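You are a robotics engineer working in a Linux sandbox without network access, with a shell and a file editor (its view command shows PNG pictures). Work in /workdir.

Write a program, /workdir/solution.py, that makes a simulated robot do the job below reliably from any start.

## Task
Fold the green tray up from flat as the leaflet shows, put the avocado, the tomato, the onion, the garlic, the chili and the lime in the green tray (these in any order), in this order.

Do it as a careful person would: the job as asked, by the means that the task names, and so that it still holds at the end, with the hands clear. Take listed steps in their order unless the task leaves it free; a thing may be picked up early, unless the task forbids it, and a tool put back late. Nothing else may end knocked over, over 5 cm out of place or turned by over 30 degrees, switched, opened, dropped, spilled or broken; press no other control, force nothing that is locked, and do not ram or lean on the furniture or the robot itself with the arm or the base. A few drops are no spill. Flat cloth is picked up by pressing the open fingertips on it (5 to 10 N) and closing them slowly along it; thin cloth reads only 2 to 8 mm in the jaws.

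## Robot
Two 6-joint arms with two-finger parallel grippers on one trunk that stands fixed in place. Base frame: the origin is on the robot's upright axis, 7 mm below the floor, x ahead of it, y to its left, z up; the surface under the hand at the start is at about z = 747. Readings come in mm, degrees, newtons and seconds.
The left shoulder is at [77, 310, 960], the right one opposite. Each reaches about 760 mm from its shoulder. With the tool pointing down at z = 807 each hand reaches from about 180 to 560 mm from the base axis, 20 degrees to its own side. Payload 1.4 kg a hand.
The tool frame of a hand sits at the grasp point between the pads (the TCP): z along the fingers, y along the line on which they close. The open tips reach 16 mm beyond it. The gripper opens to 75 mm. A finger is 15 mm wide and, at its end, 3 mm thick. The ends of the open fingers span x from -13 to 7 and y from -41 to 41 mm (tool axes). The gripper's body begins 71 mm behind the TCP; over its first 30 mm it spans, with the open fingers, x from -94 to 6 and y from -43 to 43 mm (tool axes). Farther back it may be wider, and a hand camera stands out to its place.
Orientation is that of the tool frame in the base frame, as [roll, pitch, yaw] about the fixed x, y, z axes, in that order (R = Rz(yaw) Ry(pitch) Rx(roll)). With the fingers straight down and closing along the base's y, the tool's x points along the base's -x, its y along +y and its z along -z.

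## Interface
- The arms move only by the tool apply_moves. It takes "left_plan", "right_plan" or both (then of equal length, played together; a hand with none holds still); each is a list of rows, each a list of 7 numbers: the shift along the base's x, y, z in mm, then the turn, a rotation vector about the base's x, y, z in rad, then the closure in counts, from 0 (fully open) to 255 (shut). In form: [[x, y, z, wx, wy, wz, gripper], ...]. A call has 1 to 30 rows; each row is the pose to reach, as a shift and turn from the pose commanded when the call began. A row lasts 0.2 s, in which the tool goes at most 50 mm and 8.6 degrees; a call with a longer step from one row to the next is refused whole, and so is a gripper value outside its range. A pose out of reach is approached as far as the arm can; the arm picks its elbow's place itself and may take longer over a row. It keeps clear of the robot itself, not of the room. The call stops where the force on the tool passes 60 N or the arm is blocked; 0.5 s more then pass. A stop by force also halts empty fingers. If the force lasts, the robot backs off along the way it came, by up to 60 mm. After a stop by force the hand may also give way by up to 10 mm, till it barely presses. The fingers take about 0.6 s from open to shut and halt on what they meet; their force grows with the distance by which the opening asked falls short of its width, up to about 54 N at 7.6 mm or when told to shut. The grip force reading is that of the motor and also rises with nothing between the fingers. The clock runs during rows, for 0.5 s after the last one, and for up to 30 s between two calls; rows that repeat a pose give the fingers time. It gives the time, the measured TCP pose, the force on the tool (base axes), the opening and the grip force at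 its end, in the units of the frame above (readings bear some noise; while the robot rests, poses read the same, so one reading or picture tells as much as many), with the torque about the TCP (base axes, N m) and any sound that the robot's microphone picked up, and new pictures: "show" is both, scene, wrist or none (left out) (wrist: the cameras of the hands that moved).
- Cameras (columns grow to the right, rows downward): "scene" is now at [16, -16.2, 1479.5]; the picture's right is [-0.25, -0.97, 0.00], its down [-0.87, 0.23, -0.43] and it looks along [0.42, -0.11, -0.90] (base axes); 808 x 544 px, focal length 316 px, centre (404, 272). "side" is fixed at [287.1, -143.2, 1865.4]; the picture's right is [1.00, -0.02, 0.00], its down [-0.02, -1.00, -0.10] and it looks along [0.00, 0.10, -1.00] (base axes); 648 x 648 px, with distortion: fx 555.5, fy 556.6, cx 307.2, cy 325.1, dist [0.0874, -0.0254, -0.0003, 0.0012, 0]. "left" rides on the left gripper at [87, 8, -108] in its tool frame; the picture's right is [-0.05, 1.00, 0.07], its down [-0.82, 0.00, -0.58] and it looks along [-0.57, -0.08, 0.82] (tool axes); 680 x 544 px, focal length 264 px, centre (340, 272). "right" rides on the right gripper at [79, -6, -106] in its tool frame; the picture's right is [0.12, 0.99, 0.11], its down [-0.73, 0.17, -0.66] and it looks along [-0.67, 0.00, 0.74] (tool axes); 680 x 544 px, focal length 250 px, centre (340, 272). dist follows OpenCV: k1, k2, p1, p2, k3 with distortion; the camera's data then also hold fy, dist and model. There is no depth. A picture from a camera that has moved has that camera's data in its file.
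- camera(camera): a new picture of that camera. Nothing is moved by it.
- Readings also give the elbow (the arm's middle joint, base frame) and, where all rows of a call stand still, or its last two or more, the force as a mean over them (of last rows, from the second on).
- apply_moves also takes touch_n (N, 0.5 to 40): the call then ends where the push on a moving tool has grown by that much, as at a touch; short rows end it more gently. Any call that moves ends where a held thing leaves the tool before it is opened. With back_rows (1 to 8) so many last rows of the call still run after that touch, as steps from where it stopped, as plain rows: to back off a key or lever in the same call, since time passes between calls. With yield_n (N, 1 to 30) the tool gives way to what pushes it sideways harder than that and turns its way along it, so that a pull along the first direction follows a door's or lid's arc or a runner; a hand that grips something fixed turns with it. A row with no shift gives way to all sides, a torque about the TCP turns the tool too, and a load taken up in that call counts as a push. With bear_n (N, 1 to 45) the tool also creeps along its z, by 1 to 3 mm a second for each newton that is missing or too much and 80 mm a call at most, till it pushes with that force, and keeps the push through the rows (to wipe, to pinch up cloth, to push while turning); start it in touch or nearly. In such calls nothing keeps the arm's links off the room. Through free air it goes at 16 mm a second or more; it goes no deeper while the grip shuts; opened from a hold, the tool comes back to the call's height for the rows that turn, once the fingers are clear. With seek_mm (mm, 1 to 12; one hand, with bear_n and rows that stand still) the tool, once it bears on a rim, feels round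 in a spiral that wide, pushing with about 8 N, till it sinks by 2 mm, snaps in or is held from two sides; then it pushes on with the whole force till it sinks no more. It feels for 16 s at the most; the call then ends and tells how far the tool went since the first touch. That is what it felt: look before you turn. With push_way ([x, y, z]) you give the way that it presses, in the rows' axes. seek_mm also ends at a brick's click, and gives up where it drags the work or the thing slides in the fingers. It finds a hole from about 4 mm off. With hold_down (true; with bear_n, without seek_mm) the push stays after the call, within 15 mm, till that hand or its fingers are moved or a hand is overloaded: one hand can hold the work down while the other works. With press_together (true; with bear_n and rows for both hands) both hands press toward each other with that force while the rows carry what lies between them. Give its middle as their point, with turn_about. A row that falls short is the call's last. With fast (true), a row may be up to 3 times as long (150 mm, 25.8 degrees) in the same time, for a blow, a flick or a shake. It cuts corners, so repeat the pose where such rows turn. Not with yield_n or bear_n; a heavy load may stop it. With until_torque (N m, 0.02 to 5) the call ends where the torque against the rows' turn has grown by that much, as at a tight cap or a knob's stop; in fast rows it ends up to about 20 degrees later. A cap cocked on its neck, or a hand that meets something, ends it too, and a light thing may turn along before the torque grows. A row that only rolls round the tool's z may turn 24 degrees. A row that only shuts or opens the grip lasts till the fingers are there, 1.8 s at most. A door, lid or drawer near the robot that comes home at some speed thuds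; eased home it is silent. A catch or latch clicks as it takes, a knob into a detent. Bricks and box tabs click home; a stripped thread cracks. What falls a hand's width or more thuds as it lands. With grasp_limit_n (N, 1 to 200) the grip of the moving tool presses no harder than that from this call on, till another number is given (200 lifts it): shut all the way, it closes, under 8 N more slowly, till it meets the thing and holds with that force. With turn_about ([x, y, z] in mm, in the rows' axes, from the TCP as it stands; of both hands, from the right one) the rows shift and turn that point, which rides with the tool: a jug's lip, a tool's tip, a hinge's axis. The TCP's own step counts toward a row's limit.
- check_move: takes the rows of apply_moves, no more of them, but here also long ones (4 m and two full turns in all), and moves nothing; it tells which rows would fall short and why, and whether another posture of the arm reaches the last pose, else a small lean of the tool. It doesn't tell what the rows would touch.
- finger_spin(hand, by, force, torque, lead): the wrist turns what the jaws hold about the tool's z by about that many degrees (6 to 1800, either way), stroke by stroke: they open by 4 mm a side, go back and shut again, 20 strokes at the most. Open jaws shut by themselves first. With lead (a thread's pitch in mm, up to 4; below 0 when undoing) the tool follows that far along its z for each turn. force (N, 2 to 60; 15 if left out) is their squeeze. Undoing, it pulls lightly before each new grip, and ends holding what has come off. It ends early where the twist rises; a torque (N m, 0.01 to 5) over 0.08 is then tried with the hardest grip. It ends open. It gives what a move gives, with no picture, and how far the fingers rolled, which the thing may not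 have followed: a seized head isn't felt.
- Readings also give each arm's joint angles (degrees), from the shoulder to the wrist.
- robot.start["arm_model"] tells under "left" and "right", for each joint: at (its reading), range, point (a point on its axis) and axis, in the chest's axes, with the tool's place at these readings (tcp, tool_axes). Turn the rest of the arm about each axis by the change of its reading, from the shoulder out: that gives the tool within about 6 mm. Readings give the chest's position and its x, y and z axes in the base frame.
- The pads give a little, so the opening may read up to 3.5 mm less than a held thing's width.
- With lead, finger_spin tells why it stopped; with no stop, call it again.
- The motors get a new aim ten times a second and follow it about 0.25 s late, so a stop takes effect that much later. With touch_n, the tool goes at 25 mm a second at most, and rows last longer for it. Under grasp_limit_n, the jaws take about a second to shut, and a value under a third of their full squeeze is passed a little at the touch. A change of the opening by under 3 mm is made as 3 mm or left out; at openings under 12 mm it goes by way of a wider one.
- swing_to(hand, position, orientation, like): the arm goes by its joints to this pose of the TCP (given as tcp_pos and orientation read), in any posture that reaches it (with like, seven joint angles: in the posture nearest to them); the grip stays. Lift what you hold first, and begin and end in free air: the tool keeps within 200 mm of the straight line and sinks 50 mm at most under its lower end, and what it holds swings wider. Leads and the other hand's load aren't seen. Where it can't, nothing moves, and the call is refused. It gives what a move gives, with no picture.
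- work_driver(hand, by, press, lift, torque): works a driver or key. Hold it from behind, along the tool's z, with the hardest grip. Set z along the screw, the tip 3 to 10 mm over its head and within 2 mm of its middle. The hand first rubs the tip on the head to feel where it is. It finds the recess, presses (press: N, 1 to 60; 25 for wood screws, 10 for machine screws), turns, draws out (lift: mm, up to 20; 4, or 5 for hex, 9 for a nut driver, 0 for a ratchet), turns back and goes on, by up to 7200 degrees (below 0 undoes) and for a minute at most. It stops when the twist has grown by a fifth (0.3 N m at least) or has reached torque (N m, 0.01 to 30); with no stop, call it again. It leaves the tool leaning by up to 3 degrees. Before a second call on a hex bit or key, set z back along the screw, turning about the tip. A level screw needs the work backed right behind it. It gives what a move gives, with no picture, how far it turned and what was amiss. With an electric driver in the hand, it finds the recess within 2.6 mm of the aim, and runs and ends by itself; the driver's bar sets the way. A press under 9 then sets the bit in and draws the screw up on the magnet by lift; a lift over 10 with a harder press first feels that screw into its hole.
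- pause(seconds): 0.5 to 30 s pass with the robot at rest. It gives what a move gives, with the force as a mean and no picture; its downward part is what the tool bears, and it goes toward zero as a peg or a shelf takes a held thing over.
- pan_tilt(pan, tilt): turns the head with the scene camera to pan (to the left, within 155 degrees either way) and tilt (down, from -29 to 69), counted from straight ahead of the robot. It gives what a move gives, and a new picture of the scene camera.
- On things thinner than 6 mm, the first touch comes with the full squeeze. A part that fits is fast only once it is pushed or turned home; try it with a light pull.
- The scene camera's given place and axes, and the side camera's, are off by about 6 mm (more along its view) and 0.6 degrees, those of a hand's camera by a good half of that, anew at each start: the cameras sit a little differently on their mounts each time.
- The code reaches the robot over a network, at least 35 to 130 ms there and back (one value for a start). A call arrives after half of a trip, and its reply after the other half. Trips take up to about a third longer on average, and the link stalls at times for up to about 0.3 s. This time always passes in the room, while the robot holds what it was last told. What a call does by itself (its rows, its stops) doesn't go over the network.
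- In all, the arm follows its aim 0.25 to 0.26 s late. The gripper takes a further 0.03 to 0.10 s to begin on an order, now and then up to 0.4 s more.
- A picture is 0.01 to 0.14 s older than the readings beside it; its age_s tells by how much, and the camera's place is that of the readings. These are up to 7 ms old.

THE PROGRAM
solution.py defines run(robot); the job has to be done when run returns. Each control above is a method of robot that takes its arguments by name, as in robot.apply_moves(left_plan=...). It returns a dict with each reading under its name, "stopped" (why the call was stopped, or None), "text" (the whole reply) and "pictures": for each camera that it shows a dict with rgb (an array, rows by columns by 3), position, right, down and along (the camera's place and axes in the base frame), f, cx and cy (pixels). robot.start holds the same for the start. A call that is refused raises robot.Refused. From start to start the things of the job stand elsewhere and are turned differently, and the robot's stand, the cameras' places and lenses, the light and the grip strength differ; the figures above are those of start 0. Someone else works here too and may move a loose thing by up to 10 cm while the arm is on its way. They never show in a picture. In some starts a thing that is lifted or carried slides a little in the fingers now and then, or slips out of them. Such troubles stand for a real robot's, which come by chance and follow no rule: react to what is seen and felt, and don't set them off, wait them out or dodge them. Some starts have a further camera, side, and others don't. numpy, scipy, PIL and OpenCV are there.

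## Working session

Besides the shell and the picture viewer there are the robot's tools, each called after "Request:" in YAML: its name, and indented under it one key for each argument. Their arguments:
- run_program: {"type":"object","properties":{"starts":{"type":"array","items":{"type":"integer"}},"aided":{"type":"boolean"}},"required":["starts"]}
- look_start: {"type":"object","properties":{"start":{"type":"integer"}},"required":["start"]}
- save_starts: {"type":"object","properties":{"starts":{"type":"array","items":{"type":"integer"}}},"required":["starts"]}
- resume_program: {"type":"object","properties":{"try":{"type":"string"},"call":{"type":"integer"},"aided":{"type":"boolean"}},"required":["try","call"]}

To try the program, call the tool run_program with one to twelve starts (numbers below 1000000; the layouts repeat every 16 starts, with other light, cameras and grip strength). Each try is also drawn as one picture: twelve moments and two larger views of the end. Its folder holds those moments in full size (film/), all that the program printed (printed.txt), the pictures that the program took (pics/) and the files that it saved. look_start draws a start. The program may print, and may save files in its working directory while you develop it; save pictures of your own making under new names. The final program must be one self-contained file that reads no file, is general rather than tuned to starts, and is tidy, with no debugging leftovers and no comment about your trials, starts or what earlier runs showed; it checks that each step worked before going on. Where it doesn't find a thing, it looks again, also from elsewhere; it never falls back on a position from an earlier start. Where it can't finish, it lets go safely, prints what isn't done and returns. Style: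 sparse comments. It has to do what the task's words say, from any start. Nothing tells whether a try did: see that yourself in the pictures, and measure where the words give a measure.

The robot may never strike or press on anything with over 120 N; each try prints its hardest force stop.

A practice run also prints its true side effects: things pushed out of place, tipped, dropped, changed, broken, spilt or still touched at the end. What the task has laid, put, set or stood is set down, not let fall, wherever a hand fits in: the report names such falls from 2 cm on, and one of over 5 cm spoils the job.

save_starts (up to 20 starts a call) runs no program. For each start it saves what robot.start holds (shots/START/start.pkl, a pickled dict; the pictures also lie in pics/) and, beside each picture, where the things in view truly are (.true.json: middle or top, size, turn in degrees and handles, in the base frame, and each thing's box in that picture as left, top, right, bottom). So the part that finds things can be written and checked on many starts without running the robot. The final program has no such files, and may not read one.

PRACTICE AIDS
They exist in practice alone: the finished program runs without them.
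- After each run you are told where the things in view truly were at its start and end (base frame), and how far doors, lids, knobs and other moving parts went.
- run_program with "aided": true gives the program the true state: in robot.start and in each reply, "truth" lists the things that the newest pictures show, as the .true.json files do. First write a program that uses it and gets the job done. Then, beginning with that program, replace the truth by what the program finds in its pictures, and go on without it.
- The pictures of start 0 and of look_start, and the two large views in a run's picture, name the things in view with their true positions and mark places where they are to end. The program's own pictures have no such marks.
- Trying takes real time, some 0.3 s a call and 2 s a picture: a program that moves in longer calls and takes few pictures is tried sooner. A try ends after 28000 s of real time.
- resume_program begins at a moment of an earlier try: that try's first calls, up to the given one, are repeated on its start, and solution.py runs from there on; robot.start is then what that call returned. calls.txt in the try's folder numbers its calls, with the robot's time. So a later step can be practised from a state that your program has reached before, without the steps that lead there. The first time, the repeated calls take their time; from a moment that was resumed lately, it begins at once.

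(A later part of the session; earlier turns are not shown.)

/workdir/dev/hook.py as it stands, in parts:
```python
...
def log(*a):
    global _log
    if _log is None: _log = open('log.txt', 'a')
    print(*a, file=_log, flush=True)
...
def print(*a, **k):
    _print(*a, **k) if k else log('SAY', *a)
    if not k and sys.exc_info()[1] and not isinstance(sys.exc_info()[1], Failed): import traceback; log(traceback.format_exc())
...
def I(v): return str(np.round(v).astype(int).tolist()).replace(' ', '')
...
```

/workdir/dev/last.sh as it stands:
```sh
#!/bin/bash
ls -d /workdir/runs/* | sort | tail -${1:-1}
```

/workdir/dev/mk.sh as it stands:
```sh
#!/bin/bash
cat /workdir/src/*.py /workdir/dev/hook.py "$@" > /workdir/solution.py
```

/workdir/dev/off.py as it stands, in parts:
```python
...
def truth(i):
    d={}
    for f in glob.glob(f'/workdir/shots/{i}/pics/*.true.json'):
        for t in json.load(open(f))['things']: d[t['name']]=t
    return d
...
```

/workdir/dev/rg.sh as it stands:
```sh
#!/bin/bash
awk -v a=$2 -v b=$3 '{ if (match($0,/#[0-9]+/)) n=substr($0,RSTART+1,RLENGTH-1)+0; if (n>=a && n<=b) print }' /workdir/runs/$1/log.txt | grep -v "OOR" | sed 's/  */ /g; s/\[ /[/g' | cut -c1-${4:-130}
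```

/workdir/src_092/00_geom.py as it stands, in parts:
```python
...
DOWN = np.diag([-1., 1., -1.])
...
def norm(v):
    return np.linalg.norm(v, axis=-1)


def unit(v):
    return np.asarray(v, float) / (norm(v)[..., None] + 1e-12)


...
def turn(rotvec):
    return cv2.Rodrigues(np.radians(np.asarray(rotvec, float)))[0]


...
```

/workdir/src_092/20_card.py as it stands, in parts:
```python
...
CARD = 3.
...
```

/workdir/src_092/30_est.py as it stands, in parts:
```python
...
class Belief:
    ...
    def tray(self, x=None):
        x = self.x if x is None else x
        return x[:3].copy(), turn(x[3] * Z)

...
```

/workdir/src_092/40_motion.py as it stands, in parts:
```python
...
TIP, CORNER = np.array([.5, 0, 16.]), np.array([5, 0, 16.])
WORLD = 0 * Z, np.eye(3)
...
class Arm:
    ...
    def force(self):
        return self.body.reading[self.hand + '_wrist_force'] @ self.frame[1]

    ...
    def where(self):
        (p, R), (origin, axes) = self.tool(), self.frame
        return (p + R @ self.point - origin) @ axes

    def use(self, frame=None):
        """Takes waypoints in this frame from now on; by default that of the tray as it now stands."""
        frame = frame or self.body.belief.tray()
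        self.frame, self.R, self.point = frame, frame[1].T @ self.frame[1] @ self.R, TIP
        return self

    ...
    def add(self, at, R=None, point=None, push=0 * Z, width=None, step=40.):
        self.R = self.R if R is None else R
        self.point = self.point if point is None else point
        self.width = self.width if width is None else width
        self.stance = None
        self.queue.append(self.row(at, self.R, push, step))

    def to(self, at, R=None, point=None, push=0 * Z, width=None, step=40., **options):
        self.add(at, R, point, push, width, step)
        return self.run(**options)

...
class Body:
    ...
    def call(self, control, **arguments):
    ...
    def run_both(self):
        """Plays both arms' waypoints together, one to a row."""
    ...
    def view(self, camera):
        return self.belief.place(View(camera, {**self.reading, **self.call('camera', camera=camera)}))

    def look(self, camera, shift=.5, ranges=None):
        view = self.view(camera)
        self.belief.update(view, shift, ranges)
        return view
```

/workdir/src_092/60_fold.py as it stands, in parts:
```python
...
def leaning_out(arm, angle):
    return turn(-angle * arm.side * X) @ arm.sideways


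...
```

```bash
cd /workdir && cat src/55_slide.py src/60_fold.py
```

```text
# ---------------------------------------------------------------- laying the blank ready

def calibrate(body, arm):
    """Looks at the flat blank from several postures, which shows how far the arm's readings are off."""
    belief, s = body.belief, arm.side
    for along, height, yaw, lean in ((90, 110, 0, (0, 0)), (20, 70, 0, (-15, -20)), (130, 70, 20, (15, 15)), (0, 70, 50, (-25, 0)),
                                     (110, 80, 90, (15, -10)), (20, 60, 90, (0, 25)), (60, 40, 90, (-20, 0))):
        origin, axes = belief.tray()
        at = origin + axes @ [np.clip(370 - origin[0], -85, 0), s * along, height]
        R = turn([s * lean[0], lean[1], 0]) @ turn(-s * yaw * Z) @ DOWN
        for _ in range(8):
            if arm.use(WORLD).joints(at, R)[1] > 6:
                arm.to(at, R, width=0)
                belief.sight_fingertips(body.look(arm.hand, .05))
                break
            at = at + 25 * unit([160 - at[0], 300 * s - at[1], 0]) + 4 * Z
    arm.park()


def plan_slide(body):
    """A way (rows of x, y, yaw) past the other things to where both arms can fold the blank."""
    pitch, half = np.array([8, 10, 2.5]), np.array([20, 20, 24])
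    poses = body.belief.x[[0, 1, 3]] + (np.stack(np.indices(2 * half + 1), -1) - half) * pitch
    middle, spin = poses @ [1, 1j, 0], np.exp(1j * poses[..., 2] * RAD)

    def placed(x, y):
        at = middle + spin * (x + 1j * y)
        return np.stack([at.real, at.imag, np.full(at.shape, body.belief.x[2])], -1)

    def overlap(point, radius, areas):
        at = (point @ [1, 1j, 0] - middle) / spin
        beyond = [np.stack([abs(at.real) - x, abs(at.imag) - y], -1) for x, y in areas]
        return np.maximum(radius - np.min([norm(np.maximum(b, 0)) + np.minimum(b.max(-1), 0) for b in beyond], axis=0), 0)

    blank, work = ((140, 212), (88, 246)), ((144, 216), (92, 250), (30, 276), (168, 110))
    toll, crowding = np.zeros(middle.shape), []
    for thing in body.things.values():
        ends = [thing.centre + (thing.extent(way) - thing.radii[1]) * way for way in (thing.axes[:, 0], -thing.axes[:, 0])]
        toll += np.max([overlap(end, thing.radii[1] + 8, blank) for end in ends], axis=0) ** 2 / 20
        crowding.append(np.max([overlap(end, thing.radii[1] + 12, work) for end in ends], axis=0))
    if body.leaflet:
        foot = np.linspace(*body.leaflet.points[[0, 2]], 18)
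        toll += np.max([overlap(point, 25, blank) for point in foot], axis=0) ** 2 / 4
    inward, edge = body.table_edge
    overhang = np.max([edge - placed(-HALF_WIDTH, y) @ inward for y in (-100, 100)], axis=0)
    wall, ear, floor = ([norm((placed(x, s * y) - [60, 300 * s, 0])[..., :2]) for s in (1, -1)] for x, y in ((140, 90), (120, 193), (45, 115)))
    if body.stage == 'far wall':
        faults = [overhang - 28, np.min(wall, axis=0) - 462, 2 * (348 - poses[..., 0])]
    else:
        faults = [overhang + 10, np.max(ear, axis=0) - 485, np.max(floor, axis=0) - 485, 2 * (384 - poses[..., 0]), *crowding]
    faults += [1.5 * (abs(poses[..., 2]) - 3), poses[..., 0] - 400]
    steps = norm(np.stack(np.indices((3, 3, 3)), -1) - 1) * 4
    cost = np.full(toll.shape, 1e9)
    cost[tuple(half)] = 0
    for _ in range(40):
        cost = np.minimum(cost, grey_erosion(cost, structure=-steps, mode='nearest') + toll)
    total = cost + toll + sum(np.maximum(fault, 0) ** 2 for fault in faults)
    cells = [np.add(np.unravel_index(total[1:-1, 1:-1, 1:-1].argmin(), 2 * half - 1), 1)]
    cost = np.pad(cost, 1, constant_values=np.inf)
    while (cells[-1] != half).any():
        around = cost[tuple(slice(i, i + 3) for i in cells[-1])] + np.where(steps, steps, np.inf)
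        cells.append(cells[-1] + np.unravel_index(around.argmin(), around.shape) - 1)
    return np.array([poses[tuple(cell)] for cell in cells[::-1]])


def slide_blank(body, way, press=7):
    """Slides the blank with a fingertip on each end. The wrists lag under the drag and catch up as the press eases."""
    belief, tracks = body.belief, {}
    way = uniform_filter1d(np.pad(np.repeat(way, 3, axis=0), ((4, 4), (0, 0)), 'edge'), 9, axis=0)
    for s, arm in body.arms.items():
        xs = [50 * sx for sx in (-1, 1) if belief.angle('wall', sx) < 15] + [0]
        flat = max(belief.angle('outer', s), belief.angle('ear', 1, s), belief.angle('ear', -1, s)) < 15
        spots = box(xs, (160 * s, 218 * s), [CARD]) if flat else [(-15, 90 * s, CARD)]
        choices = [np.array([[x, y, belief.x[2]] + turn(yaw * Z) @ spot for x, y, yaw in way]) for spot in spots]
        track = tracks[s] = min(choices, key=lambda t: max(abs(norm(t[:, :2] - [60, 300 * s]) - 350).max(), 420 - t[:, 0].min()))
        arm.rise(100)
        arm.to(track[0] + 100 * Z, arm.reaching(track[0]), width=0, grasp_limit_n=10)
        arm.add(track[0] + 12 * Z)
        arm.add(track[0], step=5)
        arm.to(track[0], push=-press * Z, step=5)
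    for s, arm in body.arms.items():
        for last, at in zip(tracks[s], tracks[s][1:]):
            arm.add(at, arm.reaching(at), push=press * (.4 * (at - last) / max(norm(at - last), 2.5) - Z))
        for share in np.linspace(1, 0, 10):
            arm.add(at, push=-press * share * Z)
        for height in (.5, 1, 1.5, 2, 3, 5, 10, 30, 65, 100):
            arm.add(at + height * Z)
    body.run_both()
    belief.x[[0, 1, 3]] = way[-1]
    if not all([body.look('left', 20).fits, body.look('right', 2).fits]):
        find_tray(body)


def lay_ready(body):
    lag = 0
    for _ in range(4):
        survey(body)
        way = plan_slide(body)
        if len(way) <= 2:
            break
        way += np.linspace(0, np.clip(way[-1] - way[0], -lag, lag), len(way))
        slide_blank(body, way)
        lag = np.minimum(abs(way[-1] - body.belief.x[[0, 1, 3]]) * .6, [10, 10, 4])
    body.workplace = body.belief.tray()


# ---------------------------------------------------------------- folding

# How a panel is pried up. Rows: its angle, the hand's roll, the opening, the push inwards and upwards.
WALL_COURSE = np.array([(0, 19, 66, 13, 4), (12, 19, 60, 15, 4), (28, 19, 54, 15, 2), (60, 10, 30, 11, 0), (88, 10, 30, 8, 0)])
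FLAP_COURSE = np.array([(0, 19, 40, 6, 2), (8, 24, 40, 5.5, 2.5), (25, 40, 40, 4, 2.5), (50, 40, 40, 4, 2), (64, 30, 35, 4, 1)])


def leaning_out(arm, angle):
    return turn(-angle * arm.side * X) @ arm.sideways


def at_end(arm, inward, height):
    """A point on the tray's middle line, given from the fold of the end wall on the arm's side."""
    return np.array([0, arm.side * (HALF_LENGTH - inward), height])


def inspect(body, arm, ranges, sx=0):
    """Looks along the tray from beyond its end, where the walls, the ears and the end flap all show."""
    for attempt in range(4):
        if attempt:
            body.belief.blur(body.belief.FOLD, 7)
        if attempt > 1:
            find_tray(body)
        arm.rise(105)
        arm.other.steady()
        arm.use().to([30 * sx, arm.side * (170 + 15 * abs(sx)), 110 + 15 * attempt], leaning_out(arm, 15 + 7 * abs(sx)), width=0, grasp_limit_n=200)
        if body.look(arm.hand, 6, ranges).fits:
            return
    raise Failed('the tray does not look as it should')


def strayed(belief, frame):
    """Whether the tray has slid well away from where it stood."""
    origin, axes = belief.tray()
    return norm(origin - frame[0]) > 18 or norm(turn_of(axes.T @ frame[1])) > 7


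def hold_down(body, arm, x, y, roll=0):
    """Keeps the tray in place with a fingertip on its floor."""
    spot = np.array([x, y, CARD])
    if strayed(body.belief, body.workplace):
        lay_ready(body)
    if not arm.stance or norm(arm.stance[0] - spot) > 1 or strayed(body.belief, arm.frame):
        arm.other.park()
        inspect(body, arm, {})
        arm.use().to(spot + 100 * Z, turn(roll * Y) @ leaning_out(arm, 35 if roll else 27), CORNER)
        arm.to(spot + 12 * Z)
        arm.to(spot - Z, step=6)
        arm.brace(spot, 30)


def pry(body, arm, fold, edge, upright, lean, course, effort, press):
    """Lifts a panel by its free edge till it keeps a bend. The fingertip bites on the edge with one corner and
    rocks onto its other corner, which raises the edge far enough for the pad to scoop it up."""
    out, across, length = unit((edge - fold) * [1, 1, 0]), upright[:, 0], norm(edge - fold)
    rest, top = max(np.arcsin(edge[2] / length) / RAD, 0), course[-1][0]

    def pose(angle, gap, below, push=None, rocked=1., step=40.):
        roll, width, inward, up = (np.interp(angle, course[:, 0], column) for column in course.T[1:])
        inward, up = push or (effort * inward, up)
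        yaw, roll, tilt = (np.interp(rocked, (0, .5, 1), v) for v in ((9, 9, -1), (9, 9, roll), (-5, 15, lean)))
        arm.add(fold + (length * cos(angle) + gap) * out + max(length * sin(angle) - below, 0) * Z,
                turn(yaw * np.cross(across, out)) @ turn(roll * np.cross(Z, out)) @ turn(tilt * np.cross(Z, across)) @ upright,
                CORNER + width / 2 * (out @ upright), up * Z - inward * out, width, step)
        return arm

    rocking, low = (0, .5, .8, 1) if edge[2] < 6 else [1], edge[2] < 9
    arm.rise(90)
    arm.use()
    pose(rest, 10, min(edge[2] - 85, -22), (0, 0)).run()
    pose(rest, 10, -22, (0, 0)).run()
    body.look(arm.hand, 1)
    arm.use()
    pose(rest, 7, -8, (0, 0), rocking[0]).run()
    pose(rest, 7, 11, (0, -5 * low), rocking[0], 5).run()
    press -= np.clip(arm.force()[2] - 8.5, -3, 4)
    for rocked in rocking:
        pose(rest, 0, 11, (13 * effort, -press) if low else None, rocked, 6).run()
    for angle in np.linspace(rest + 5, top, 14):
        pose(angle, -angle * length / 2000, np.interp(angle, (8, 35), (np.clip(edge[2], 3, 11), 11)), step=4)
    arm.run()
    for share in (.8, .6, .45):
        pose(top * share, 4, 11, (0, 0), step=12)
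    pose(top * .45, 18, -15, (0, 0), step=12).run()


def crease_wall(body, arm, sx, y, far):
    """Folds a started wall far over and holds it there, so that it springs back to nearly upright."""
    rest = body.belief.angle('wall', sx)

    def behind(angle):
        return np.array([sx * (HALF_WIDTH + 42 * cos(angle) + 5 * sin(angle)), y, 1.5 + 42 * sin(angle) - 3 * cos(angle)])

    def under_edge(angle, gap):
        return np.array([sx * (HALF_WIDTH + WALL * cos(angle) + gap), y, WALL * sin(angle) - 14])

    def rolled(angle):
        return turn(sx * np.clip((angle - 80) / 3, 0, 20) * Y) @ leaning_out(arm, 28)

    arm.rise(85)
    arm.grip(0, 200)
    arm.use().to([*under_edge(rest, 14)[:2], 85], rolled(0), CORNER)
    arm.add(under_edge(rest, 14), step=20)
    for angle in np.arange(rest, 80, 10):
        arm.add(under_edge(angle, 5), push=-4 * sx * X, step=8)
    for angle in np.linspace(90, far, 7):
        arm.add(behind(angle), rolled(angle), push=8 * np.array([-sx * sin(angle), 0, cos(angle)]), step=10)
    arm.to(behind(far), push=np.array([-sx * 6, 0, -14]), step=8)
    body.call('pause', seconds=10)
    for angle in np.linspace(far - 6, 60, 6):
        arm.add(behind(angle), rolled(angle), step=15)
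    arm.to(behind(60) + 50 * Z)
    inspect(body, arm, {('wall', sx): (10, 110), ('ear', sx, 1): (-45, 5), ('ear', sx, -1): (-45, 5)}, sx)


def fold_ear(body, arm, sx, far):
    """Sweeps an ear well past square, so that it stays turned in."""
    wall, rest = body.belief.angle('wall', sx), body.belief.angle('ear', sx, arm.side)

    def behind(angle, along=52, up=20):
        return np.array([sx * (HALF_WIDTH + up * cos(wall) - along * sin(angle) * sin(wall)), arm.side * (EAR_ROOT + along * cos(angle)),
                         1.5 + up * sin(wall) + along * sin(angle) * cos(wall)])

    def rolled(angle):  # the tip has to lead: a push on the ear's top would dig its foot into the card
        return turn(sx * np.interp(angle, (-30, 0, 55, 100), (5, 22, 22, 0)) * Y) @ leaning_out(arm, 25)

    arm.rise(90)
    arm.use().to([*behind(rest - 25)[:2], 90], rolled(rest - 25), width=0, grasp_limit_n=200)
    arm.add(behind(rest - 25) + 5 * Z, step=20)
    for stretch in np.array_split([*np.linspace(rest - 10, far, 12), far, far], 4):
        for angle in stretch:
            push = np.array([-2 * sx * cos(angle), -2 * arm.side * sin(angle), 1.5 * (5 < angle < 90)])
            arm.add(behind(angle), rolled(angle), push=push, step=12)
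        arm.run()
        if norm(arm.force()) > 13:
            break
    for angle in np.linspace(angle, angle / 3, 7):
        arm.add(behind(angle), step=15)
    arm.to([*behind(angle)[:2], 95])
    inspect(body, arm, {('ear', sx, arm.side): (-20, 110)})


def roll_over(body, arm):
    """Sweeps the flap up and over the ears with the back of a finger, and ends with the jaws astride the double wall."""
    def sweep(inward, height, width, ahead, up):
        arm.add(at_end(arm, inward, height), DOWN, TIP - arm.side * (width / 2 + 1.5) * Y, up * Z - arm.side * ahead * Y, width, 6)

    arm.rise(110)
    arm.use().to(at_end(arm, -124, 115), DOWN, width=0, grasp_limit_n=200)
    arm.add(at_end(arm, -126, 25), step=20)
    for waypoint in ((-120, 6, 0, 0, 0), (-108, 6, 0, 2, 0), (-99, 27, 0, 3, 1), (-87, 46, 0, 4, 1), (-72, 63, 0, 4, 1), (-54, 75, 0, 4, 1),
                     (-26, 79, 0, 4, 0), (0, 82, 0, 4, 0), (20, 80, 30, 4, 0), (34, 72, 58, 3, -2)):
        sweep(*waypoint)
    for inward, height, width, down in ((38, 60, 64, 4), (38, 50, 63, 4), (36, 42, 52, 4), (32, 34, 36, 4), (26, 27, 28, 4),
                                        (30, 20, 33, 1), (30, 10, 33, 1)):
        sweep(inward, height, width, 0, -down)
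        arm.run()
        if arm.force()[2] > 20:
            return False
    return True


def gather(body, arm):
    """Does the same for a flap that is curled already: one finger pushes its wall upright, the other comes down on the curl."""
    arm.rise(110)
    arm.use()
    for inward, height, roll, width, ahead in ((-66, 100, 35, 72, 0), (-64, 20, 35, 72, 0), (-35, 29, 35, 72, 2), (-2, 40, 35, 72, 5),
                                               (-2, 42, 35, 48, 5), (-2, 37, 15, 42, 4), (-2, 28, 0, 32, 3), (-3, 11, 0, 33, 0)):
        arm.to(at_end(arm, inward, height), turn(-roll * arm.side * X) @ DOWN, TIP + arm.side * width / 2 * Y,
               -arm.side * ahead * Y, width, 30 if height > 90 else 7)
        if arm.force()[2] > 20:
            return False
    return True


def lock_tabs(body, arm):
    """Squeezes the double wall till its tabs stand over their slots, lets them sink in and presses them home."""
    def rock(inward, height):
        for angle in (6, -6, 0):  # rocking lets the inner wall creep along the pad
            arm.add(at_end(arm, inward, height), turn(angle * Y) @ DOWN, step=5)
        arm.run()

    for width in (33, 28, 23, 18, 14):
        arm.add(at_end(arm, width / 2 - 2, 11), point=TIP, width=width, step=6)
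    for _ in range(5):
        arm.to(at_end(arm, 6, 11), width=0, step=2, grasp_limit_n=200)
        rock(4, 12)
        if arm.opening() < 10.5:
            break
        arm.grip(arm.opening() + 4, 200)
    closed = 6 < arm.grip(0, 10) < 12
    if closed:
        rock(3.4, 4)
    arm.to(at_end(arm, 3.4, 8), step=6)
    arm.grip(40, 200)
    return closed


def press_rim(body, arm, force):
    arm.grip(0, 200)
    for inward in (3.4, -1, 8):
        arm.use().to(at_end(arm, inward, 80), arm.sideways)
        arm.to(at_end(arm, inward, 59), step=6)
        arm.to(at_end(arm, inward, 57), push=-10 * Z, step=6)
        if arm.force()[2] > 5:
            arm.to(at_end(arm, inward, 57), push=-force * Z, step=6)
            arm.to(at_end(arm, inward, 59), step=6)
            break
    arm.rise(90)


def until(done, steps, trouble):
    """Yields one step after another while the work is not done."""
    for step in steps:
        if done():
            return
        yield step
    if not done():
        raise Failed(trouble)


def raise_wall(body, sx):
    body.stage = 'far wall' if sx > 0 else 'the rest'
    lay_ready(body)
    belief, (origin, axes) = body.belief, body.workplace
    arm = body.arms[1 if origin[1] + 140 * sx * axes[1, 0] > 0 else -1]
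    y = arm.side * np.clip((160 if sx > 0 else 50) - arm.side * origin[1], -55, 95)
    hold = body, arm.other, -18 * sx, y - 12 * arm.side, -22 * sx
    for effort in until(lambda: belief.angle('wall', sx) > 32, (1, 1, 1.15, .9, 1.25, 1.1), 'a long wall would not come up'):
        hold_down(*hold)
        edge = belief.folded(('wall', sx), [sx * (HALF_WIDTH + WALL), y, 0])
        pry(body, arm, np.array([sx * HALF_WIDTH, y, 0]), edge, arm.sideways, 28, WALL_COURSE, effort, 8)
        inspect(body, arm, {('wall', sx): (0, 85)}, sx)
    for depth in until(lambda: belief.angle('wall', sx) > 79, (144, 147, 150, 154), 'a long wall does not stay up'):
        hold_down(*hold)
        crease_wall(body, arm, sx, y, depth)


def end_spans(sy, outer, rim, inner, walls, ears):
    return {('outer', sy): outer, ('rim', sy): rim, ('inner', sy): inner, ('wall', 1): walls, ('wall', -1): walls,
            ('ear', 1, sy): ears, ('ear', -1, sy): ears}


def start_flap(body, arm):
    for press in until(lambda: body.belief.angle('outer', arm.side) > 8, (5, 3, 7, 1, 5), 'an end flap would not come up'):
        hold_down(body, arm.other, 0, -85 * arm.side)
        edge = body.belief.folded(('inner', arm.side), at_end(arm, -FLAP, 0))
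        pry(body, arm, at_end(arm, 0, 0), edge, DOWN, 18, FLAP_COURSE, .95, press)
        inspect(body, arm, end_spans(arm.side, (0, 70), (-5, 55), (-3, 8), (76, 88), (60, 76)))


def tuck_ears(body, arm):
    hold_down(body, arm.other, 0, -85 * arm.side)
    inspect(body, arm, {('ear', sx, arm.side): (-45, 100) for sx in (1, -1)})
    for sx in (1, -1):
        for depth in until(lambda: body.belief.angle('ear', sx, arm.side) > 72, (140, 150, 158), 'an ear does not stay in'):
            hold_down(body, arm.other, 0, -85 * arm.side)
            fold_ear(body, arm, sx, depth)


def close_end(body, arm):
    belief, sy, clicks = body.belief, arm.side, body.clicks
    spans = end_spans(sy, (0, 100), (-45, 140), (30, 60), (80, 90), (70, 95))

    def locked():
        return body.clicks >= clicks + 2

    hold_down(body, arm.other, 0, -85 * sy)
    inspect(body, arm, spans)
    for _ in until(locked, range(4), 'the tabs of the %s end did not click home' % arm.hand):
        start_flap(body, arm)
        hold_down(body, arm.other, 0, -85 * sy)
        curled = belief.angle('rim', sy) + belief.angle('inner', sy) > 55
        if (gather if curled else roll_over)(body, arm) and lock_tabs(body, arm):
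            inspect(body, arm, dict.fromkeys(spans, (88, 91)))
            press_rim(body, arm, 17 if locked() else 26)
        inspect(body, arm, {} if locked() else spans)


def persist(step, body, *arguments):
    """Takes a step, and after a mishap lets go and begins it anew."""
    for last in (False, False, True):
        try:
            return step(body, *arguments)
        except Failed as trouble:
            if last:
                raise
            print('Beginning a step anew: %s.' % trouble)
            body.let_go()


def fold_tray(body):
    find_tray(body)
    for arm in body.arms.values():
        persist(calibrate, body, arm)
    for sx in (1, -1):
        persist(raise_wall, body, sx)
    for step, sides in ((tuck_ears, (1, -1)), (start_flap, (-1, 1)), (close_end, (1, -1))):
        for side in sides:
            persist(step, body, body.arms[side])
    body.belief.finished = True
```

```bash
cd /workdir && dev/rg.sh 092_start13 1 300 | grep -v "~hold\|: touch$" | sed 's/ a\[.*//' | cut -c1-110 | head -70
```

```text
#6 ~calibrate l 381/7 T[363 -62 734 15] tip[9 88 115] w0 F[-3 3 -1]
#8 ~calibrate l 321/13 T[359 -63 737 15] tip[-1 21 67] w0 F[2 -2 -1]
#10 ~calibrate l 322/14 T[358 -62 738 15] tip[-1 128 71] w0 F[0 0 1]
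#12 ~calibrate l 208/25 T[358 -63 738 15] tip[1 1 68] w0 F[4 -3 -1]
#14 ~calibrate l 309/0 T[358 -63 738 15] tip[-1 109 79] w0 F[1 -4 -1]
#16 ~calibrate l 218/1 T[358 -63 739 15] tip[-18 93 72] w0 F[-3 2 0]
#18 ~calibrate l 273/30 T[358 -63 738 15] tip[1 61 39] w0 F[1 0 1]
#22 ~calibrate r 361/7 T[366 -63 739 16] tip[5 -77 112] w0 F[-2 -2 0]
#24 ~calibrate r 283/20 T[366 -63 738 16] tip[2 -20 72] w0 F[2 2 -1]
#26 ~calibrate r 346/14 T[367 -62 737 16] tip[-49 -136 76] w0 F[-3 -1 1]
#28 ~calibrate r 260/57 T[366 -62 737 16] tip[-1 -2 71] w0 F[2 1 0]
#30 ~calibrate r 369/23 T[367 -62 737 16] tip[-2 -109 79] w0 F[-2 -2 0]
#32 ~calibrate r 175/9 T[367 -62 736 16] tip[-65 -56 73] w0 F[-3 -1 0]
#34 ~calibrate r 293/38 T[367 -62 736 16] tip[-1 -61 42] w0 F[2 1 -2]
#38 survey T [367,-62,736,16]
 plan [367,-62,16] [351,-62,3]
#45 ~slide_blank l 284/4 T[359 -62 736 13] tip[68 151 101] w0 F[1 0 -2]
#46 ~slide_blank r 321/16 T[360 -60 736 13] tip[-44 -215 102] w0 F[1 -1 -2]
#52 survey T [360,-61,736,13]
 plan [360,-61,13] [352,-61,3]
#59 ~slide_blank l 267/4 T[349 -63 736 9] tip[77 151 101] w0 F[0 -1 -1]
#60 ~slide_blank r 305/9 T[349 -63 736 9] tip[17 -164 102] w0 F[1 0 -2]
#66 survey T [350,-63,736,9]
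 plan [350,-63,9] [350,-63,4]
#73 ~slide_blank l 265/3 T[346 -64 736 8] tip[75 153 102] w0 F[0 -1 -1]
#74 ~slide_blank r 266/2 T[347 -63 736 8] tip[22 -222 101] w0 F[-2 0 -1]
#80 survey T [347,-63,736,8]
 plan [347,-63,8] [347,-63,3]
#87 ~slide_blank l 264/4 T[345 -64 736 8] tip[75 152 101] w0 F[1 0 0]
#88 ~slide_blank r 247/8 T[345 -63 736 8] tip[27 -165 102] w0 F[0 0 -1]
#92 hold_down l 409/2 T[346 -64 735 8] tip[0 172 110] w0 F[2 -2 0]
#99 ~pry r 25/265 T[346 -64 735 8] tip[149 -95 23] w66 F[-5 0 1]
#110 raise_wall r 371/22 B9(10) T[344 -63 735 8] tip[34 -187 109] w0 F[2 0 0]
#113 ~pry r 161/119 T[344 -63 735 8] tip[152 -95 30] w62 F[6 -1 -2]
#121 raise_wall r 342/4 B49(49) T[344 -63 735 8] tip[32 -186 110] w0 F[4 0 0]
#129 crease_wall r 331/6 B87(87) lb-20 rb-13(-13) T[344 -63 735 8] tip[32 -185 109] w0 F[3 0 -1]
#137 survey T [345,-62,735,8]
 plan [345,-62,8] [385,-92,3]
#144 ~slide_blank l 353/8 B82 lb-14(-13) T[353 -71 735 7] tip[41 136 101] w0 F[-1 1 -2]
#145 ~slide_blank r 286/4 T[353 -70 735 7] tip[15 -242 102] w0 F[0 1 -1]
#151 survey T [353,-71,735,7]
 plan [353,-71,7] [385,-81,4]
#158 ~slide_blank l 349/5 B79 T[361 -77 735 6] tip[44 143 102] w0 F[0 1 -1]
#159 ~slide_blank r 275/5 T[361 -76 735 6] tip[15 -234 101] w0 F[0 0 -1]
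#165 survey T [362,-76,735,6]
 plan [362,-76,6] [386,-86,3]
#172 ~slide_blank l 347/4 T[367 -82 735 5] tip[40 144 101] w0 F[0 -1 -2]
#173 ~slide_blank r 276/4 T[367 -81 735 5] tip[11 -233 103] w0 F[0 0 -1]
#179 survey T [368,-81,735,5]
 plan [368,-81,5] [384,-91,3]
#186 ~slide_blank l 343/4 T[370 -85 735 5] tip[34 143 100] w0 F[-1 0 0]
#187 ~slide_blank r 273/6 T[370 -84 735 5] tip[6 -234 101] w0 F[0 0 0]
#191 hold_down l 400/1 B78(78) T[370 -84 735 5] tip[1 171 109] w0 F[-2 1 0]
#198 ~pry r 165/56 T[371 -84 734 5] tip[-146 38 58] w66 F[1 0 2]
SAY Beginning a step anew: row 1 steps farther than a row can; nothing moved.
#210 survey T [370,-83,734,5]
 plan [370,-83,5] [386,-93,2]
#217 ~slide_blank l 333/6 T[370 -84 734 5] tip[22 150 100] w0 F[0 0 -1]
#218 ~slide_blank r 275/11 T[370 -84 734 5] tip[7 -226 103] w0 F[0 0 -1]
#224 survey T [371,-84,734,4]
 plan [371,-84,4] [387,-94,2]
#231 ~slide_blank l 333/4 T[376 -89 734 4] tip[27 149 101] w0 F[0 0 -2]
#232 ~slide_blank r 283/10 T[376 -88 734 4] tip[8 -228 103] w0 F[0 0 -1]
#238 survey T [377,-88,734,4]
 plan [377,-88,4] [385,-88,4]
#240 hold_down l 400/2 T[377 -87 734 4] tip[-1 170 110] w0 F[2 -1 0]
#247 ~pry r 170/56 T[377 -87 734 4] tip[-147 42 48] w66 F[0 -1 3]
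#258 raise_wall r 380/33 F25 T[375 -87 734 4] tip[-30 -185 113] w0 F[-2 1 0]
#261 ~pry r 176/56 F23(23) T[377 -88 734 4] tip[-147 40 48] w55 F[0 0 1]
#269 raise_wall r 384/28 F27 T[375 -87 734 4] tip[-28 -185 112] w0 F[-2 1 0]
```

```bash
cd /workdir && cat > dev/e46.py <<'EOF'
SRC,AT='092_start13',137
def tr(body):
    body.call('camera',camera='scene'); t=body.truth['green tray']; return np.array([*t['centre'][:2],t['yaw']])
def trial(body,tag,d,press,Rs,width=0,point=None,spot=(0,190),fine=False):
    B=body.belief; o,T=B.tray(); t0=tr(body); st={}
    for s,arm in body.arms.items():
        st[s]=o+T@[spot[0],spot[1]*s,CARD]; arm.use(WORLD); arm.to(st[s]+60*Z,Rs(s),TIP if point is None else point(s),width=width,grasp_limit_n=10); arm.add(st[s]+10*Z); arm.add(st[s],step=5); arm.to(st[s],push=-press*Z,step=5)
    out=[]
    for ks in np.array_split(np.linspace(0,1,17)[1:],2):
        for s,arm in body.arms.items():
            for k in ks: arm.add(st[s]+k*d,push=press*(.4*unit(d)-Z))
        body.run_both(); out.append(' '.join(I(a.where()-st[s])+'F'+I(a.force()) for s,a in body.arms.items()))
    out.append('mid'+I(tr(body)-t0))
    for s,arm in body.arms.items():
        for share in np.linspace(1,0,10): arm.add(st[s]+d,push=-press*share*Z)
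        for h in (.5,1,1.5,2,3,5,10,30,60): arm.add(st[s]+d+h*Z)
    body.run_both(); m=tr(body)-t0; B.x[[0,1,3]]+=m; log(tag,*out,'moved',I(m))
def run(robot):
    body=Body(robot)
    trial(body,'plain',40*X,7,lambda s:DOWN)
    trial(body,'light',-40*X,3.5,lambda s:DOWN)
    trial(body,'hard',40*X,14,lambda s:DOWN)
    trial(body,'lean',-40*X,7,lambda s:turn(-20*Y)@DOWN,point=lambda s:CORNER)
    trial(body,'pad',40*X,7,lambda s:turn(-20*Y)@turn(4*s*X)@DOWN,width=20,point=lambda s:CORNER)
    trial(body,'roll',-40*X,7,lambda s:turn(-20*s*X)@DOWN)
    trial(body,'y',40*Y,7,lambda s:DOWN)
EOF
dev/mk.sh dev/e46.py
```

```text
(no output)
```

Request:
resume_program:
  try: "092_start13"
  call: 137
  aided: true

```text
start 13: the program ran to its end; ended at 373 s after 70 calls; force stops 0; side effects: none; picture: runs/093_start13/film.png
truly, at the start (base frame, mm): green tray middle [356.0, -64.0, 733.0], turned -75.0 degrees; avocado middle [565.0, 387.0, 757.0], turned -79.0 degrees; green tray inside top [360.0, -63.0, 735.0], turned -75.0 degrees; tomato middle [612.0, -229.0, 752.0], turned -96.0 degrees; onion middle [676.0, -391.0, 757.0], turned -106.0 degrees; garlic middle [535.0, -364.0, 753.0], turned -22.0 degrees; chili middle [292.0, 532.0, 741.0], turned 180.0 degrees; lime middle [435.0, 381.0, 755.0], turned -15.0 degrees; green tray right front ear middle [292.0, -257.0, 733.0], turned to 0.0 degrees (shut 90.0, open 0.0); green tray right inner wall middle [413.0, -276.0, 733.0], turned to 0.0 degrees (shut 90.0, open 0.0); green tray right wall top middle [405.0, -248.0, 733.0], turned to 0.0 degrees (shut 90.0, open 0.0); green tray right outer wall middle [397.0, -219.0, 733.0], turned to 0.0 degrees (shut 90.0, open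 0.0); green tray left inner wall middle [299.0, 148.0, 733.0], turned to 0.0 degrees (shut 90.0, open 0.0); green tray right back ear middle [508.0, -199.0, 733.0], turned to 0.0 degrees (shut 90.0, open 0.0); green tray left wall top middle [307.0, 119.0, 733.0], turned to 0.0 degrees (shut 90.0, open 0.0); green tray front wall middle [246.0, -94.0, 733.0], turned to 0.0 degrees (shut 90.0, open 0.0)
truly, at the end (base frame, mm): green tray middle [349.0, -51.0, 733.0], turned -83.0 degrees; avocado middle [565.0, 387.0, 757.0], turned -79.0 degrees; green tray inside top [353.0, -50.0, 735.0], turned -83.0 degrees; tomato middle [612.0, -229.0, 752.0], turned -96.0 degrees; onion middle [676.0, -391.0, 757.0], turned -106.0 degrees; garlic middle [535.0, -364.0, 753.0], turned -22.0 degrees; chili middle [292.0, 532.0, 741.0], turned 180.0 degrees; lime middle [435.0, 381.0, 755.0], turned -15.0 degrees; green tray left inner wall middle [322.0, 167.0, 733.0], turned to 0.1 degrees (shut 90.0, open 0.0); green tray right outer wall middle [369.0, -209.0, 733.0], turned to 0.0 degrees (shut 90.0, open 0.0); green tray right wall top middle [372.0, -239.0, 733.0], turned to 0.1 degrees (shut 90.0, open 0.0); green tray left wall top middle [326.0, 138.0, 733.0], turned to -0.1 degrees (shut 90.0, open 0.0); green tray right inner wall middle [376.0, -268.0, 733.0], turned to 0.2 degrees (shut 90.0, open 0.0); green tray right back ear middle [466.0, -206.0, 758.0], turned to -12.9 degrees (shut 90.0, open 0.0); green tray left outer wall middle [330.0, 108.0, 733.0], turned to 0.0 degrees (shut 90.0, open 0.0); green tray left back ear middle [425.0, 128.0, 758.0], turned to -12.9 degrees (shut 90.0, open 0.0)
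truly, parts that move: green tray right front ear turns from 90 (shut) to 0 (open) degrees: 0 at the start, 0 to 0.1 on the way, 0 at the end; green tray right inner wall turns from 90 (shut) to 0 (open) degrees: 0 at the start, 0 to 0.2 on the way, 0.2 at the end; green tray right wall top turns from 90 (shut) to 0 (open) degrees: 0 at the start, -0.2 to 0.5 on the way, 0.1 at the end; green tray right outer wall turns from 90 (shut) to 0 (open) degrees: 0 at the start, -0.1 to 0 on the way, 0 at the end; green tray left inner wall turns from 90 (shut) to 0 (open) degrees: 0 at the start, 0 to 0.3 on the way, 0.1 at the end; green tray right back ear turns from 90 (shut) to 0 (open) degrees: 0 at the start, -27.9 to 0 on the way, -12.9 at the end; green tray left wall top turns from 90 (shut) to 0 (open) degrees: 0 at the start, -0.1 to 0.2 on the way, -0.1 at the end; green tray front wall turns from 90 (shut) to 0 (open) degrees: 0 at the start, 0 to 0 on the way, 0 at the end
```

```bash
cd /workdir && cat $(dev/last.sh 1)/log.txt | cut -c1-220
```

```text
plain [22,0,-2]F[-4,0,3] [2,-1,0]F[-7,1,6] [44,0,-2]F[-3,1,2] [21,-1,0]F[-8,-1,5] mid[13,-1,1] moved [14,-1,1]
light [0,-1,0]F[7,1,7] [3,1,3]F[6,-1,13] [0,0,1]F[10,3,9] [2,1,2]F[8,-1,11] mid[0,0,0] moved [-2,0,0]
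hard [4,4,-1]F[-9,0,7] [-5,-1,2]F[-10,1,14] [28,6,-2]F[-9,2,7] [1,-3,3]F[-12,-1,12] mid[10,0,-1] moved [13,0,-1]
  #173 left hand OOR: row 8 (row 8: the arm would meet the robot's body; short by 3.0 mm and 0.0 degrees)
  #174 left hand OOR: row 2 (row 2: the arm would meet the robot's body; short by 5.0 mm and 0.0 degrees)
lean [-9,-1,0]F[5,-1,3] [-5,1,2]F[6,1,4] [-9,-1,0]F[4,0,5] [-10,0,1]F[6,-1,4] mid[-5,0,0] moved [-6,0,0]
pad [-3,2,-1]F[-8,0,14] [12,-2,2]F[-9,-1,22] [-4,3,-1]F[-12,0,16] [10,-2,2]F[-11,1,27] mid[1,0,0] moved [1,0,0]
roll [-2,1,0]F[7,3,12] [17,1,3]F[8,-1,14] [0,0,1]F[10,4,14] [20,0,4]F[11,-2,14] mid[0,0,0] moved [-2,0,0]
y [4,9,-1]F[0,-6,5] [16,3,2]F[2,-8,12] [6,30,-1]F[1,-5,4] [13,13,1]F[0,-9,8] mid[0,9,0] moved [-1,13,0]
```

```bash
cd /workdir && python3 - <<'EOF'
import re,glob,numpy as np,collections
D=collections.defaultdict(list)
for f in sorted(glob.glob('runs/0[89]*/log.txt')):
    plan=None; out=[]
    for l in open(f):
        if l.startswith('  plan'): plan=[np.array(eval(x),float) for x in l.split()[1:3]]; sl=False
        if 'slide_blank' in l: sl=True
        if 'survey' in l and plan is not None and sl:
            t=np.array(eval(l.split()[3]))[[0,1,3]]; w=[1,1,3.3]; r=(plan[1]-plan[0])*w; g=(t-plan[0])*w; out.append('%d>%d'%(np.linalg.norm(r),g@r/np.linalg.norm(r))); plan=None
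    if out: D[int(f.split('start')[1].split('/')[0])]=out
for k in sorted(D): print(k,*D[k],end=' | ')
EOF
```

```text
Traceback (most recent call last):
  File "<stdin>", line 6, in <module>
  File "<string>", line 1
    [406.
    ^
SyntaxError: '[' was never closed
```

```bash
cd /workdir && cat > dev/slides.py <<'EOF'
import re,glob,sys,numpy as np,collections
D=collections.defaultdict(list); A=lambda l:[np.array([float(v) for v in re.findall(r'-?[\d.]+',x)]) for x in re.findall(r'\[[^\]]*\]',l)]
for f in sorted(glob.glob('/workdir/runs/'+sys.argv[1]+'/log.txt')):
    plan=None; out=[]
    for l in open(f):
        if l.startswith('  plan'): plan=A(l); sl=False
        if 'slide_blank' in l: sl=True
        if 'survey' in l and plan is not None and sl:
            t=A(l)[0][[0,1,3]]; w=[1,1,3.3]; r=(plan[1]-plan[0])*w; g=(t-plan[0])*w; out.append('%d>%d'%(np.linalg.norm(r),g@r/np.linalg.norm(r))); plan=None
    if out: D[int(f.split('start')[1].split('/')[0])]=out
for k in sorted(D): print(k,*D[k],end=' | ')
EOF
python3 dev/slides.py '0[89]*'
```

```text
1 120>84 38>34 84>60 23>20 | 2 54>51 21>21 | 3 41>0 41>5 36>4 29>2 30>3 30>7 21>4 19>4 | 4 127>128 26>25 | 5 99>63 35>34 32>24 | 6 74>37 42>21 20>28 49>42 | 7 137>117 18>17 49>32 | 8 23>26 43>38 | 9 116>106 | 10 34>36 25>28 | 11 148>89 62>62 | 12 97>44 46>30 18>14 40>25 16>12 | 13 45>11 33>15 16>3 16>0 52>12 34>10 27>8 19>2 21>2 19>6 | 14 86>61 22>20 20>4 20>9 | 32 32>31 40>38 | 34 17>9 47>39 | 41 116>110 53>54 | 42 69>72 25>26 | 43 131>103 22>22 70>55 | 46 50>48 110>106 | 47 49>3 45>0 49>3 48>2 | 
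```

```bash
cd /workdir && grep -A1 survey runs/092_start47/log.txt | head -8 | cut -c1-60; cat > dev/e46.py <<'EOF'
SRC,AT='092_start47',38
def tr(body):
    body.call('camera',camera='scene'); t=body.truth['green tray']; return np.array([*t['centre'][:2],t['yaw']])
def trial(body,tag,d,press,lean,ff=.4):
    B=body.belief; t0=tr(body); st={}; out=[]
    say=lambda: out.append(' '.join(I(a.where()-st[s])+'F'+I(a.force()) for s,a in body.arms.items())+' |')
    for s,arm in body.arms.items():
        st[s]=np.array([-46,126.5*s,1.5]); arm.use().to(st[s]+80*Z,leaning_out(arm,lean),CORNER,width=0,grasp_limit_n=10); arm.to(st[s]+25*Z); body.look(arm.hand,3); arm.use().point=CORNER
        arm.add(st[s]+[0,-2*s,8]); arm.to(st[s]+[0,-2*s,1.5],push=-2*Z,step=5)
    for s,arm in body.arms.items():
        for pull,dn in ((2,2),(4,2),(6,3),(6,press),(4,press),(2,press)): arm.add(st[s],push=pull*s*Y-dn*Z)
    body.run_both(); say()
    for s,arm in body.arms.items():
        for k in np.linspace(0,1,17)[1:]: arm.add(st[s]+k*d,push=press*(ff*unit(d)-Z)+2*s*Y)
    body.run_both(); say()
    out.append('mid'+I(tr(body)-t0))
    for s,arm in body.arms.items():
        for share in np.linspace(1,0,10): arm.add(st[s]+d,push=(2*s*Y-press*Z)*share)
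        for h in (.5,1,1.5,2,3,5,10,30,60): arm.add(st[s]+d+h*Z)
    body.run_both(); m=tr(body)-t0; B.x[[0,1,3]]+=m; log(tag,*out,'moved',I(m))
def run(robot):
    body=Body(robot)
    trial(body,'-x',-40*X,6,22)
    trial(body,'+x',40*X,6,22)
    trial(body,'-y',-40*Y,6,22)
    trial(body,'+y',40*Y,6,22)
    trial(body,'-x',-40*X,4,30)
    trial(body,'+x',40*X,4,30)
EOF
dev/mk.sh dev/e46.py
```

```text
#38 survey T [417,66,749,1]  a[-3,1]0.6 c[-7,-1]0.8 g[-1,-1]
  plan [417,66,1] [369,76,3]
--
#52 survey T [414,67,749,1]  a[-3,1]0.6 c[-7,-1]0.8 g[0,0]0.
  plan [414,67,1] [374,87,4]
--
#66 survey T [413,67,749,1]  a[-2,1]0.6 c[-7,-1]0.7 g[-1,0]0
  plan [413,67,1] [365,77,1]
```

Request:
resume_program:
  try: "092_start47"
  call: 38
  aided: true

```text
start 47: the program ran to its end; ended at 148 s after 84 calls; force stops 0; side effects: none; picture: runs/094_start47/film.png
truly, at the start (base frame, mm): green tray middle [415.0, 62.0, 745.0], turned -89.0 degrees; avocado middle [569.0, 375.0, 771.0], turned -21.0 degrees; green tray inside top [419.0, 62.0, 747.0], turned -89.0 degrees; tomato middle [578.0, -247.0, 766.0], turned -123.0 degrees; onion middle [697.0, -250.0, 773.0], turned 178.0 degrees; garlic middle [438.0, -262.0, 765.0], turned 50.0 degrees; chili middle [428.0, 408.0, 754.0], turned 21.0 degrees; lime middle [435.0, 533.0, 767.0], turned 8.0 degrees; green tray left outer wall middle [413.0, 222.0, 745.0], turned to 0.0 degrees (shut 90.0, open 0.0); green tray left wall top middle [413.0, 252.0, 745.0], turned to 0.0 degrees (shut 90.0, open 0.0); green tray left front ear middle [301.0, 230.0, 745.0], turned to 0.0 degrees (shut 90.0, open 0.0); green tray left inner wall middle [412.0, 282.0, 745.0], turned to 0.0 degrees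 (shut 90.0, open 0.0); green tray front wall middle [302.0, 61.0, 745.0], turned to 0.0 degrees (shut 90.0, open 0.0); green tray left back ear middle [525.0, 233.0, 745.0], turned to 0.0 degrees (shut 90.0, open 0.0); green tray back wall middle [528.0, 64.0, 745.0], turned to 0.0 degrees (shut 90.0, open 0.0); green tray right outer wall middle [417.0, -98.0, 745.0], turned to 0.0 degrees (shut 90.0, open 0.0)
truly, at the end (base frame, mm): green tray middle [407.0, 90.0, 745.0], turned -88.0 degrees; avocado middle [569.0, 375.0, 771.0], turned -21.0 degrees; green tray inside top [411.0, 90.0, 747.0], turned -88.0 degrees; tomato middle [578.0, -247.0, 766.0], turned -123.0 degrees; onion middle [697.0, -250.0, 773.0], turned 178.0 degrees; garlic middle [438.0, -262.0, 765.0], turned 50.0 degrees; chili middle [428.0, 408.0, 754.0], turned 21.0 degrees; lime middle [435.0, 533.0, 767.0], turned 8.0 degrees; green tray right outer wall middle [411.0, -70.0, 745.0], turned to 0.0 degrees (shut 90.0, open 0.0); green tray left outer wall middle [402.0, 250.0, 745.0], turned to -0.0 degrees (shut 90.0, open 0.0); green tray right wall top middle [412.0, -99.0, 745.0], turned to 0.0 degrees (shut 90.0, open 0.0); green tray left wall top middle [402.0, 280.0, 745.0], turned to 0.0 degrees (shut 90.0, open 0.0); green tray right inner wall middle [413.0, -129.0, 745.0], turned to -0.0 degrees (shut 90.0, open 0.0); green tray left inner wall middle [401.0, 310.0, 745.0], turned to 0.0 degrees (shut 90.0, open 0.0); green tray left front ear middle [290.0, 256.0, 745.0], turned to -0.0 degrees (shut 90.0, open 0.0); green tray right front ear middle [300.0, -82.0, 745.0], turned to 0.0 degrees (shut 90.0, open 0.0)
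truly, parts that move: green tray left outer wall turns from 90 (shut) to 0 (open) degrees: 0 at the start, 0 to 0 on the way, -0 at the end; green tray left wall top turns from 90 (shut) to 0 (open) degrees: 0 at the start, 0 to 0 on the way, 0 at the end; green tray left front ear turns from 90 (shut) to 0 (open) degrees: 0 at the start, 0 to 0 on the way, -0 at the end; green tray left inner wall turns from 90 (shut) to 0 (open) degrees: 0 at the start, 0 to 0 on the way, 0 at the end; green tray front wall turns from 90 (shut) to 0 (open) degrees: 0 at the start, 0 to 0 on the way, -0 at the end; green tray left back ear turns from 90 (shut) to 0 (open) degrees: 0 at the start, 0 to 0 on the way, 0 at the end; green tray back wall turns from 90 (shut) to 0 (open) degrees: 0 at the start, 0 to 0 on the way, -0 at the end; green tray right outer wall turns from 90 (shut) to 0 (open) degrees: 0 at the start, 0 to 0 on the way, 0 at the end
```

```bash
cd /workdir && grep -v "~trial" $(dev/last.sh 1)/log.txt | cut -c1-220
```

```text
-x [1,0,2]F[0,-1,9] [0,0,2]F[-2,2,10] | [-23,-1,2]F[6,-1,4] [-17,2,4]F[5,1,10] | mid[-8,3,2] moved [-13,5,3]
+x [2,-1,2]F[1,-2,8] [0,0,3]F[-2,0,13] | [10,1,1]F[-6,-2,10] [3,-4,1]F[-9,1,10] | mid[1,0,0] moved [10,1,-2]
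-y [-1,2,2]F[-2,-1,13] [1,0,3]F[-1,1,12] | [-2,1,3]F[-2,11,23] [3,-28,3]F[0,6,8] | mid[0,0,0] moved [2,-17,1]
+y [1,1,2]F[0,-1,8] [1,0,3]F[-2,1,11] | [2,24,3]F[0,-8,4] [-1,21,2]F[-1,-5,12] | mid[-1,23,-1] moved [-2,34,-2]
-x [-2,1,1]F[0,-1,4] [2,2,4]F[1,1,9] | [-21,0,3]F[5,0,8] [-14,3,5]F[6,0,7] | mid[-11,3,2] moved [-15,5,3]
+x [-1,0,1]F[-1,-3,4] [0,0,3]F[-1,-1,10] | [8,-1,1]F[-8,-2,11] [1,-3,2]F[-8,1,10] | mid[0,0,0] moved [10,0,-2]
```

```bash
cd /workdir && cat > dev/e46.py <<'EOF'
SRC,AT='092_start47',38
def tr(body):
    body.call('camera',camera='scene'); t=body.truth['green tray']; return np.array([*t['centre'][:2],t['yaw']])
def trial(body,tag,d,press,lean,ff=.4,w=50,off=0):
    B=body.belief; t0=tr(body); st={}; out=[]
    say=lambda: out.append(' '.join(I(a.where()-st[s])+'F'+I(a.force()) for s,a in body.arms.items())+' |')
    for s,arm in body.arms.items():
        pt=TIP+np.sign(lean)*s*(w/2+1.5)*Y
        st[s]=np.array([-46,126.5*s,0]); arm.use().to(st[s]+80*Z,turn(-lean*s*X)@DOWN,pt,width=w,grasp_limit_n=200); arm.to(st[s]+20*Z); body.look(arm.hand,3); arm.use().point=pt
        arm.to(st[s]+[0,off*s,8],step=5); e=(arm.where()-st[s]-[0,off*s,0])*[0,1,0]; arm.to(st[s]+[0,off*s,1]-e,push=-2*Z,step=3)
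    say()
    for s,arm in body.arms.items():
        for pull,dn in ((-2,1),(-3,1),(0,1),(3,1),(4,1),(4,press),(2,press),(2,press)): arm.add(st[s],push=pull*s*Y-dn*Z)
    body.run_both(); say(); body.view('left')
    for s,arm in body.arms.items():
        for k in np.linspace(0,1,17)[1:]: arm.add(st[s]+k*d,push=press*(ff*unit(d)-Z)+2*s*Y)
    body.run_both(); say()
    out.append('mid'+I(tr(body)-t0))
    for s,arm in body.arms.items():
        for share in np.linspace(1,0,10): arm.add(st[s]+d,push=(2*s*Y-press*Z)*share)
        for h in (.5,1,1.5,2,3,5,10,30,60): arm.add(st[s]+d+h*Z)
    body.run_both(); m=tr(body)-t0; B.x[[0,1,3]]+=m; log(tag,*out,'moved',I(m))
def run(robot):
    body=Body(robot)
    trial(body,'-x',-40*X,3,8)
    trial(body,'+x',40*X,3,8)
    trial(body,'-y',-40*Y,3,8)
    trial(body,'-x',-40*X,3,-6)
    trial(body,'+x',40*X,3,-6)
EOF
dev/mk.sh dev/e46.py
```

```text
(no output)
```

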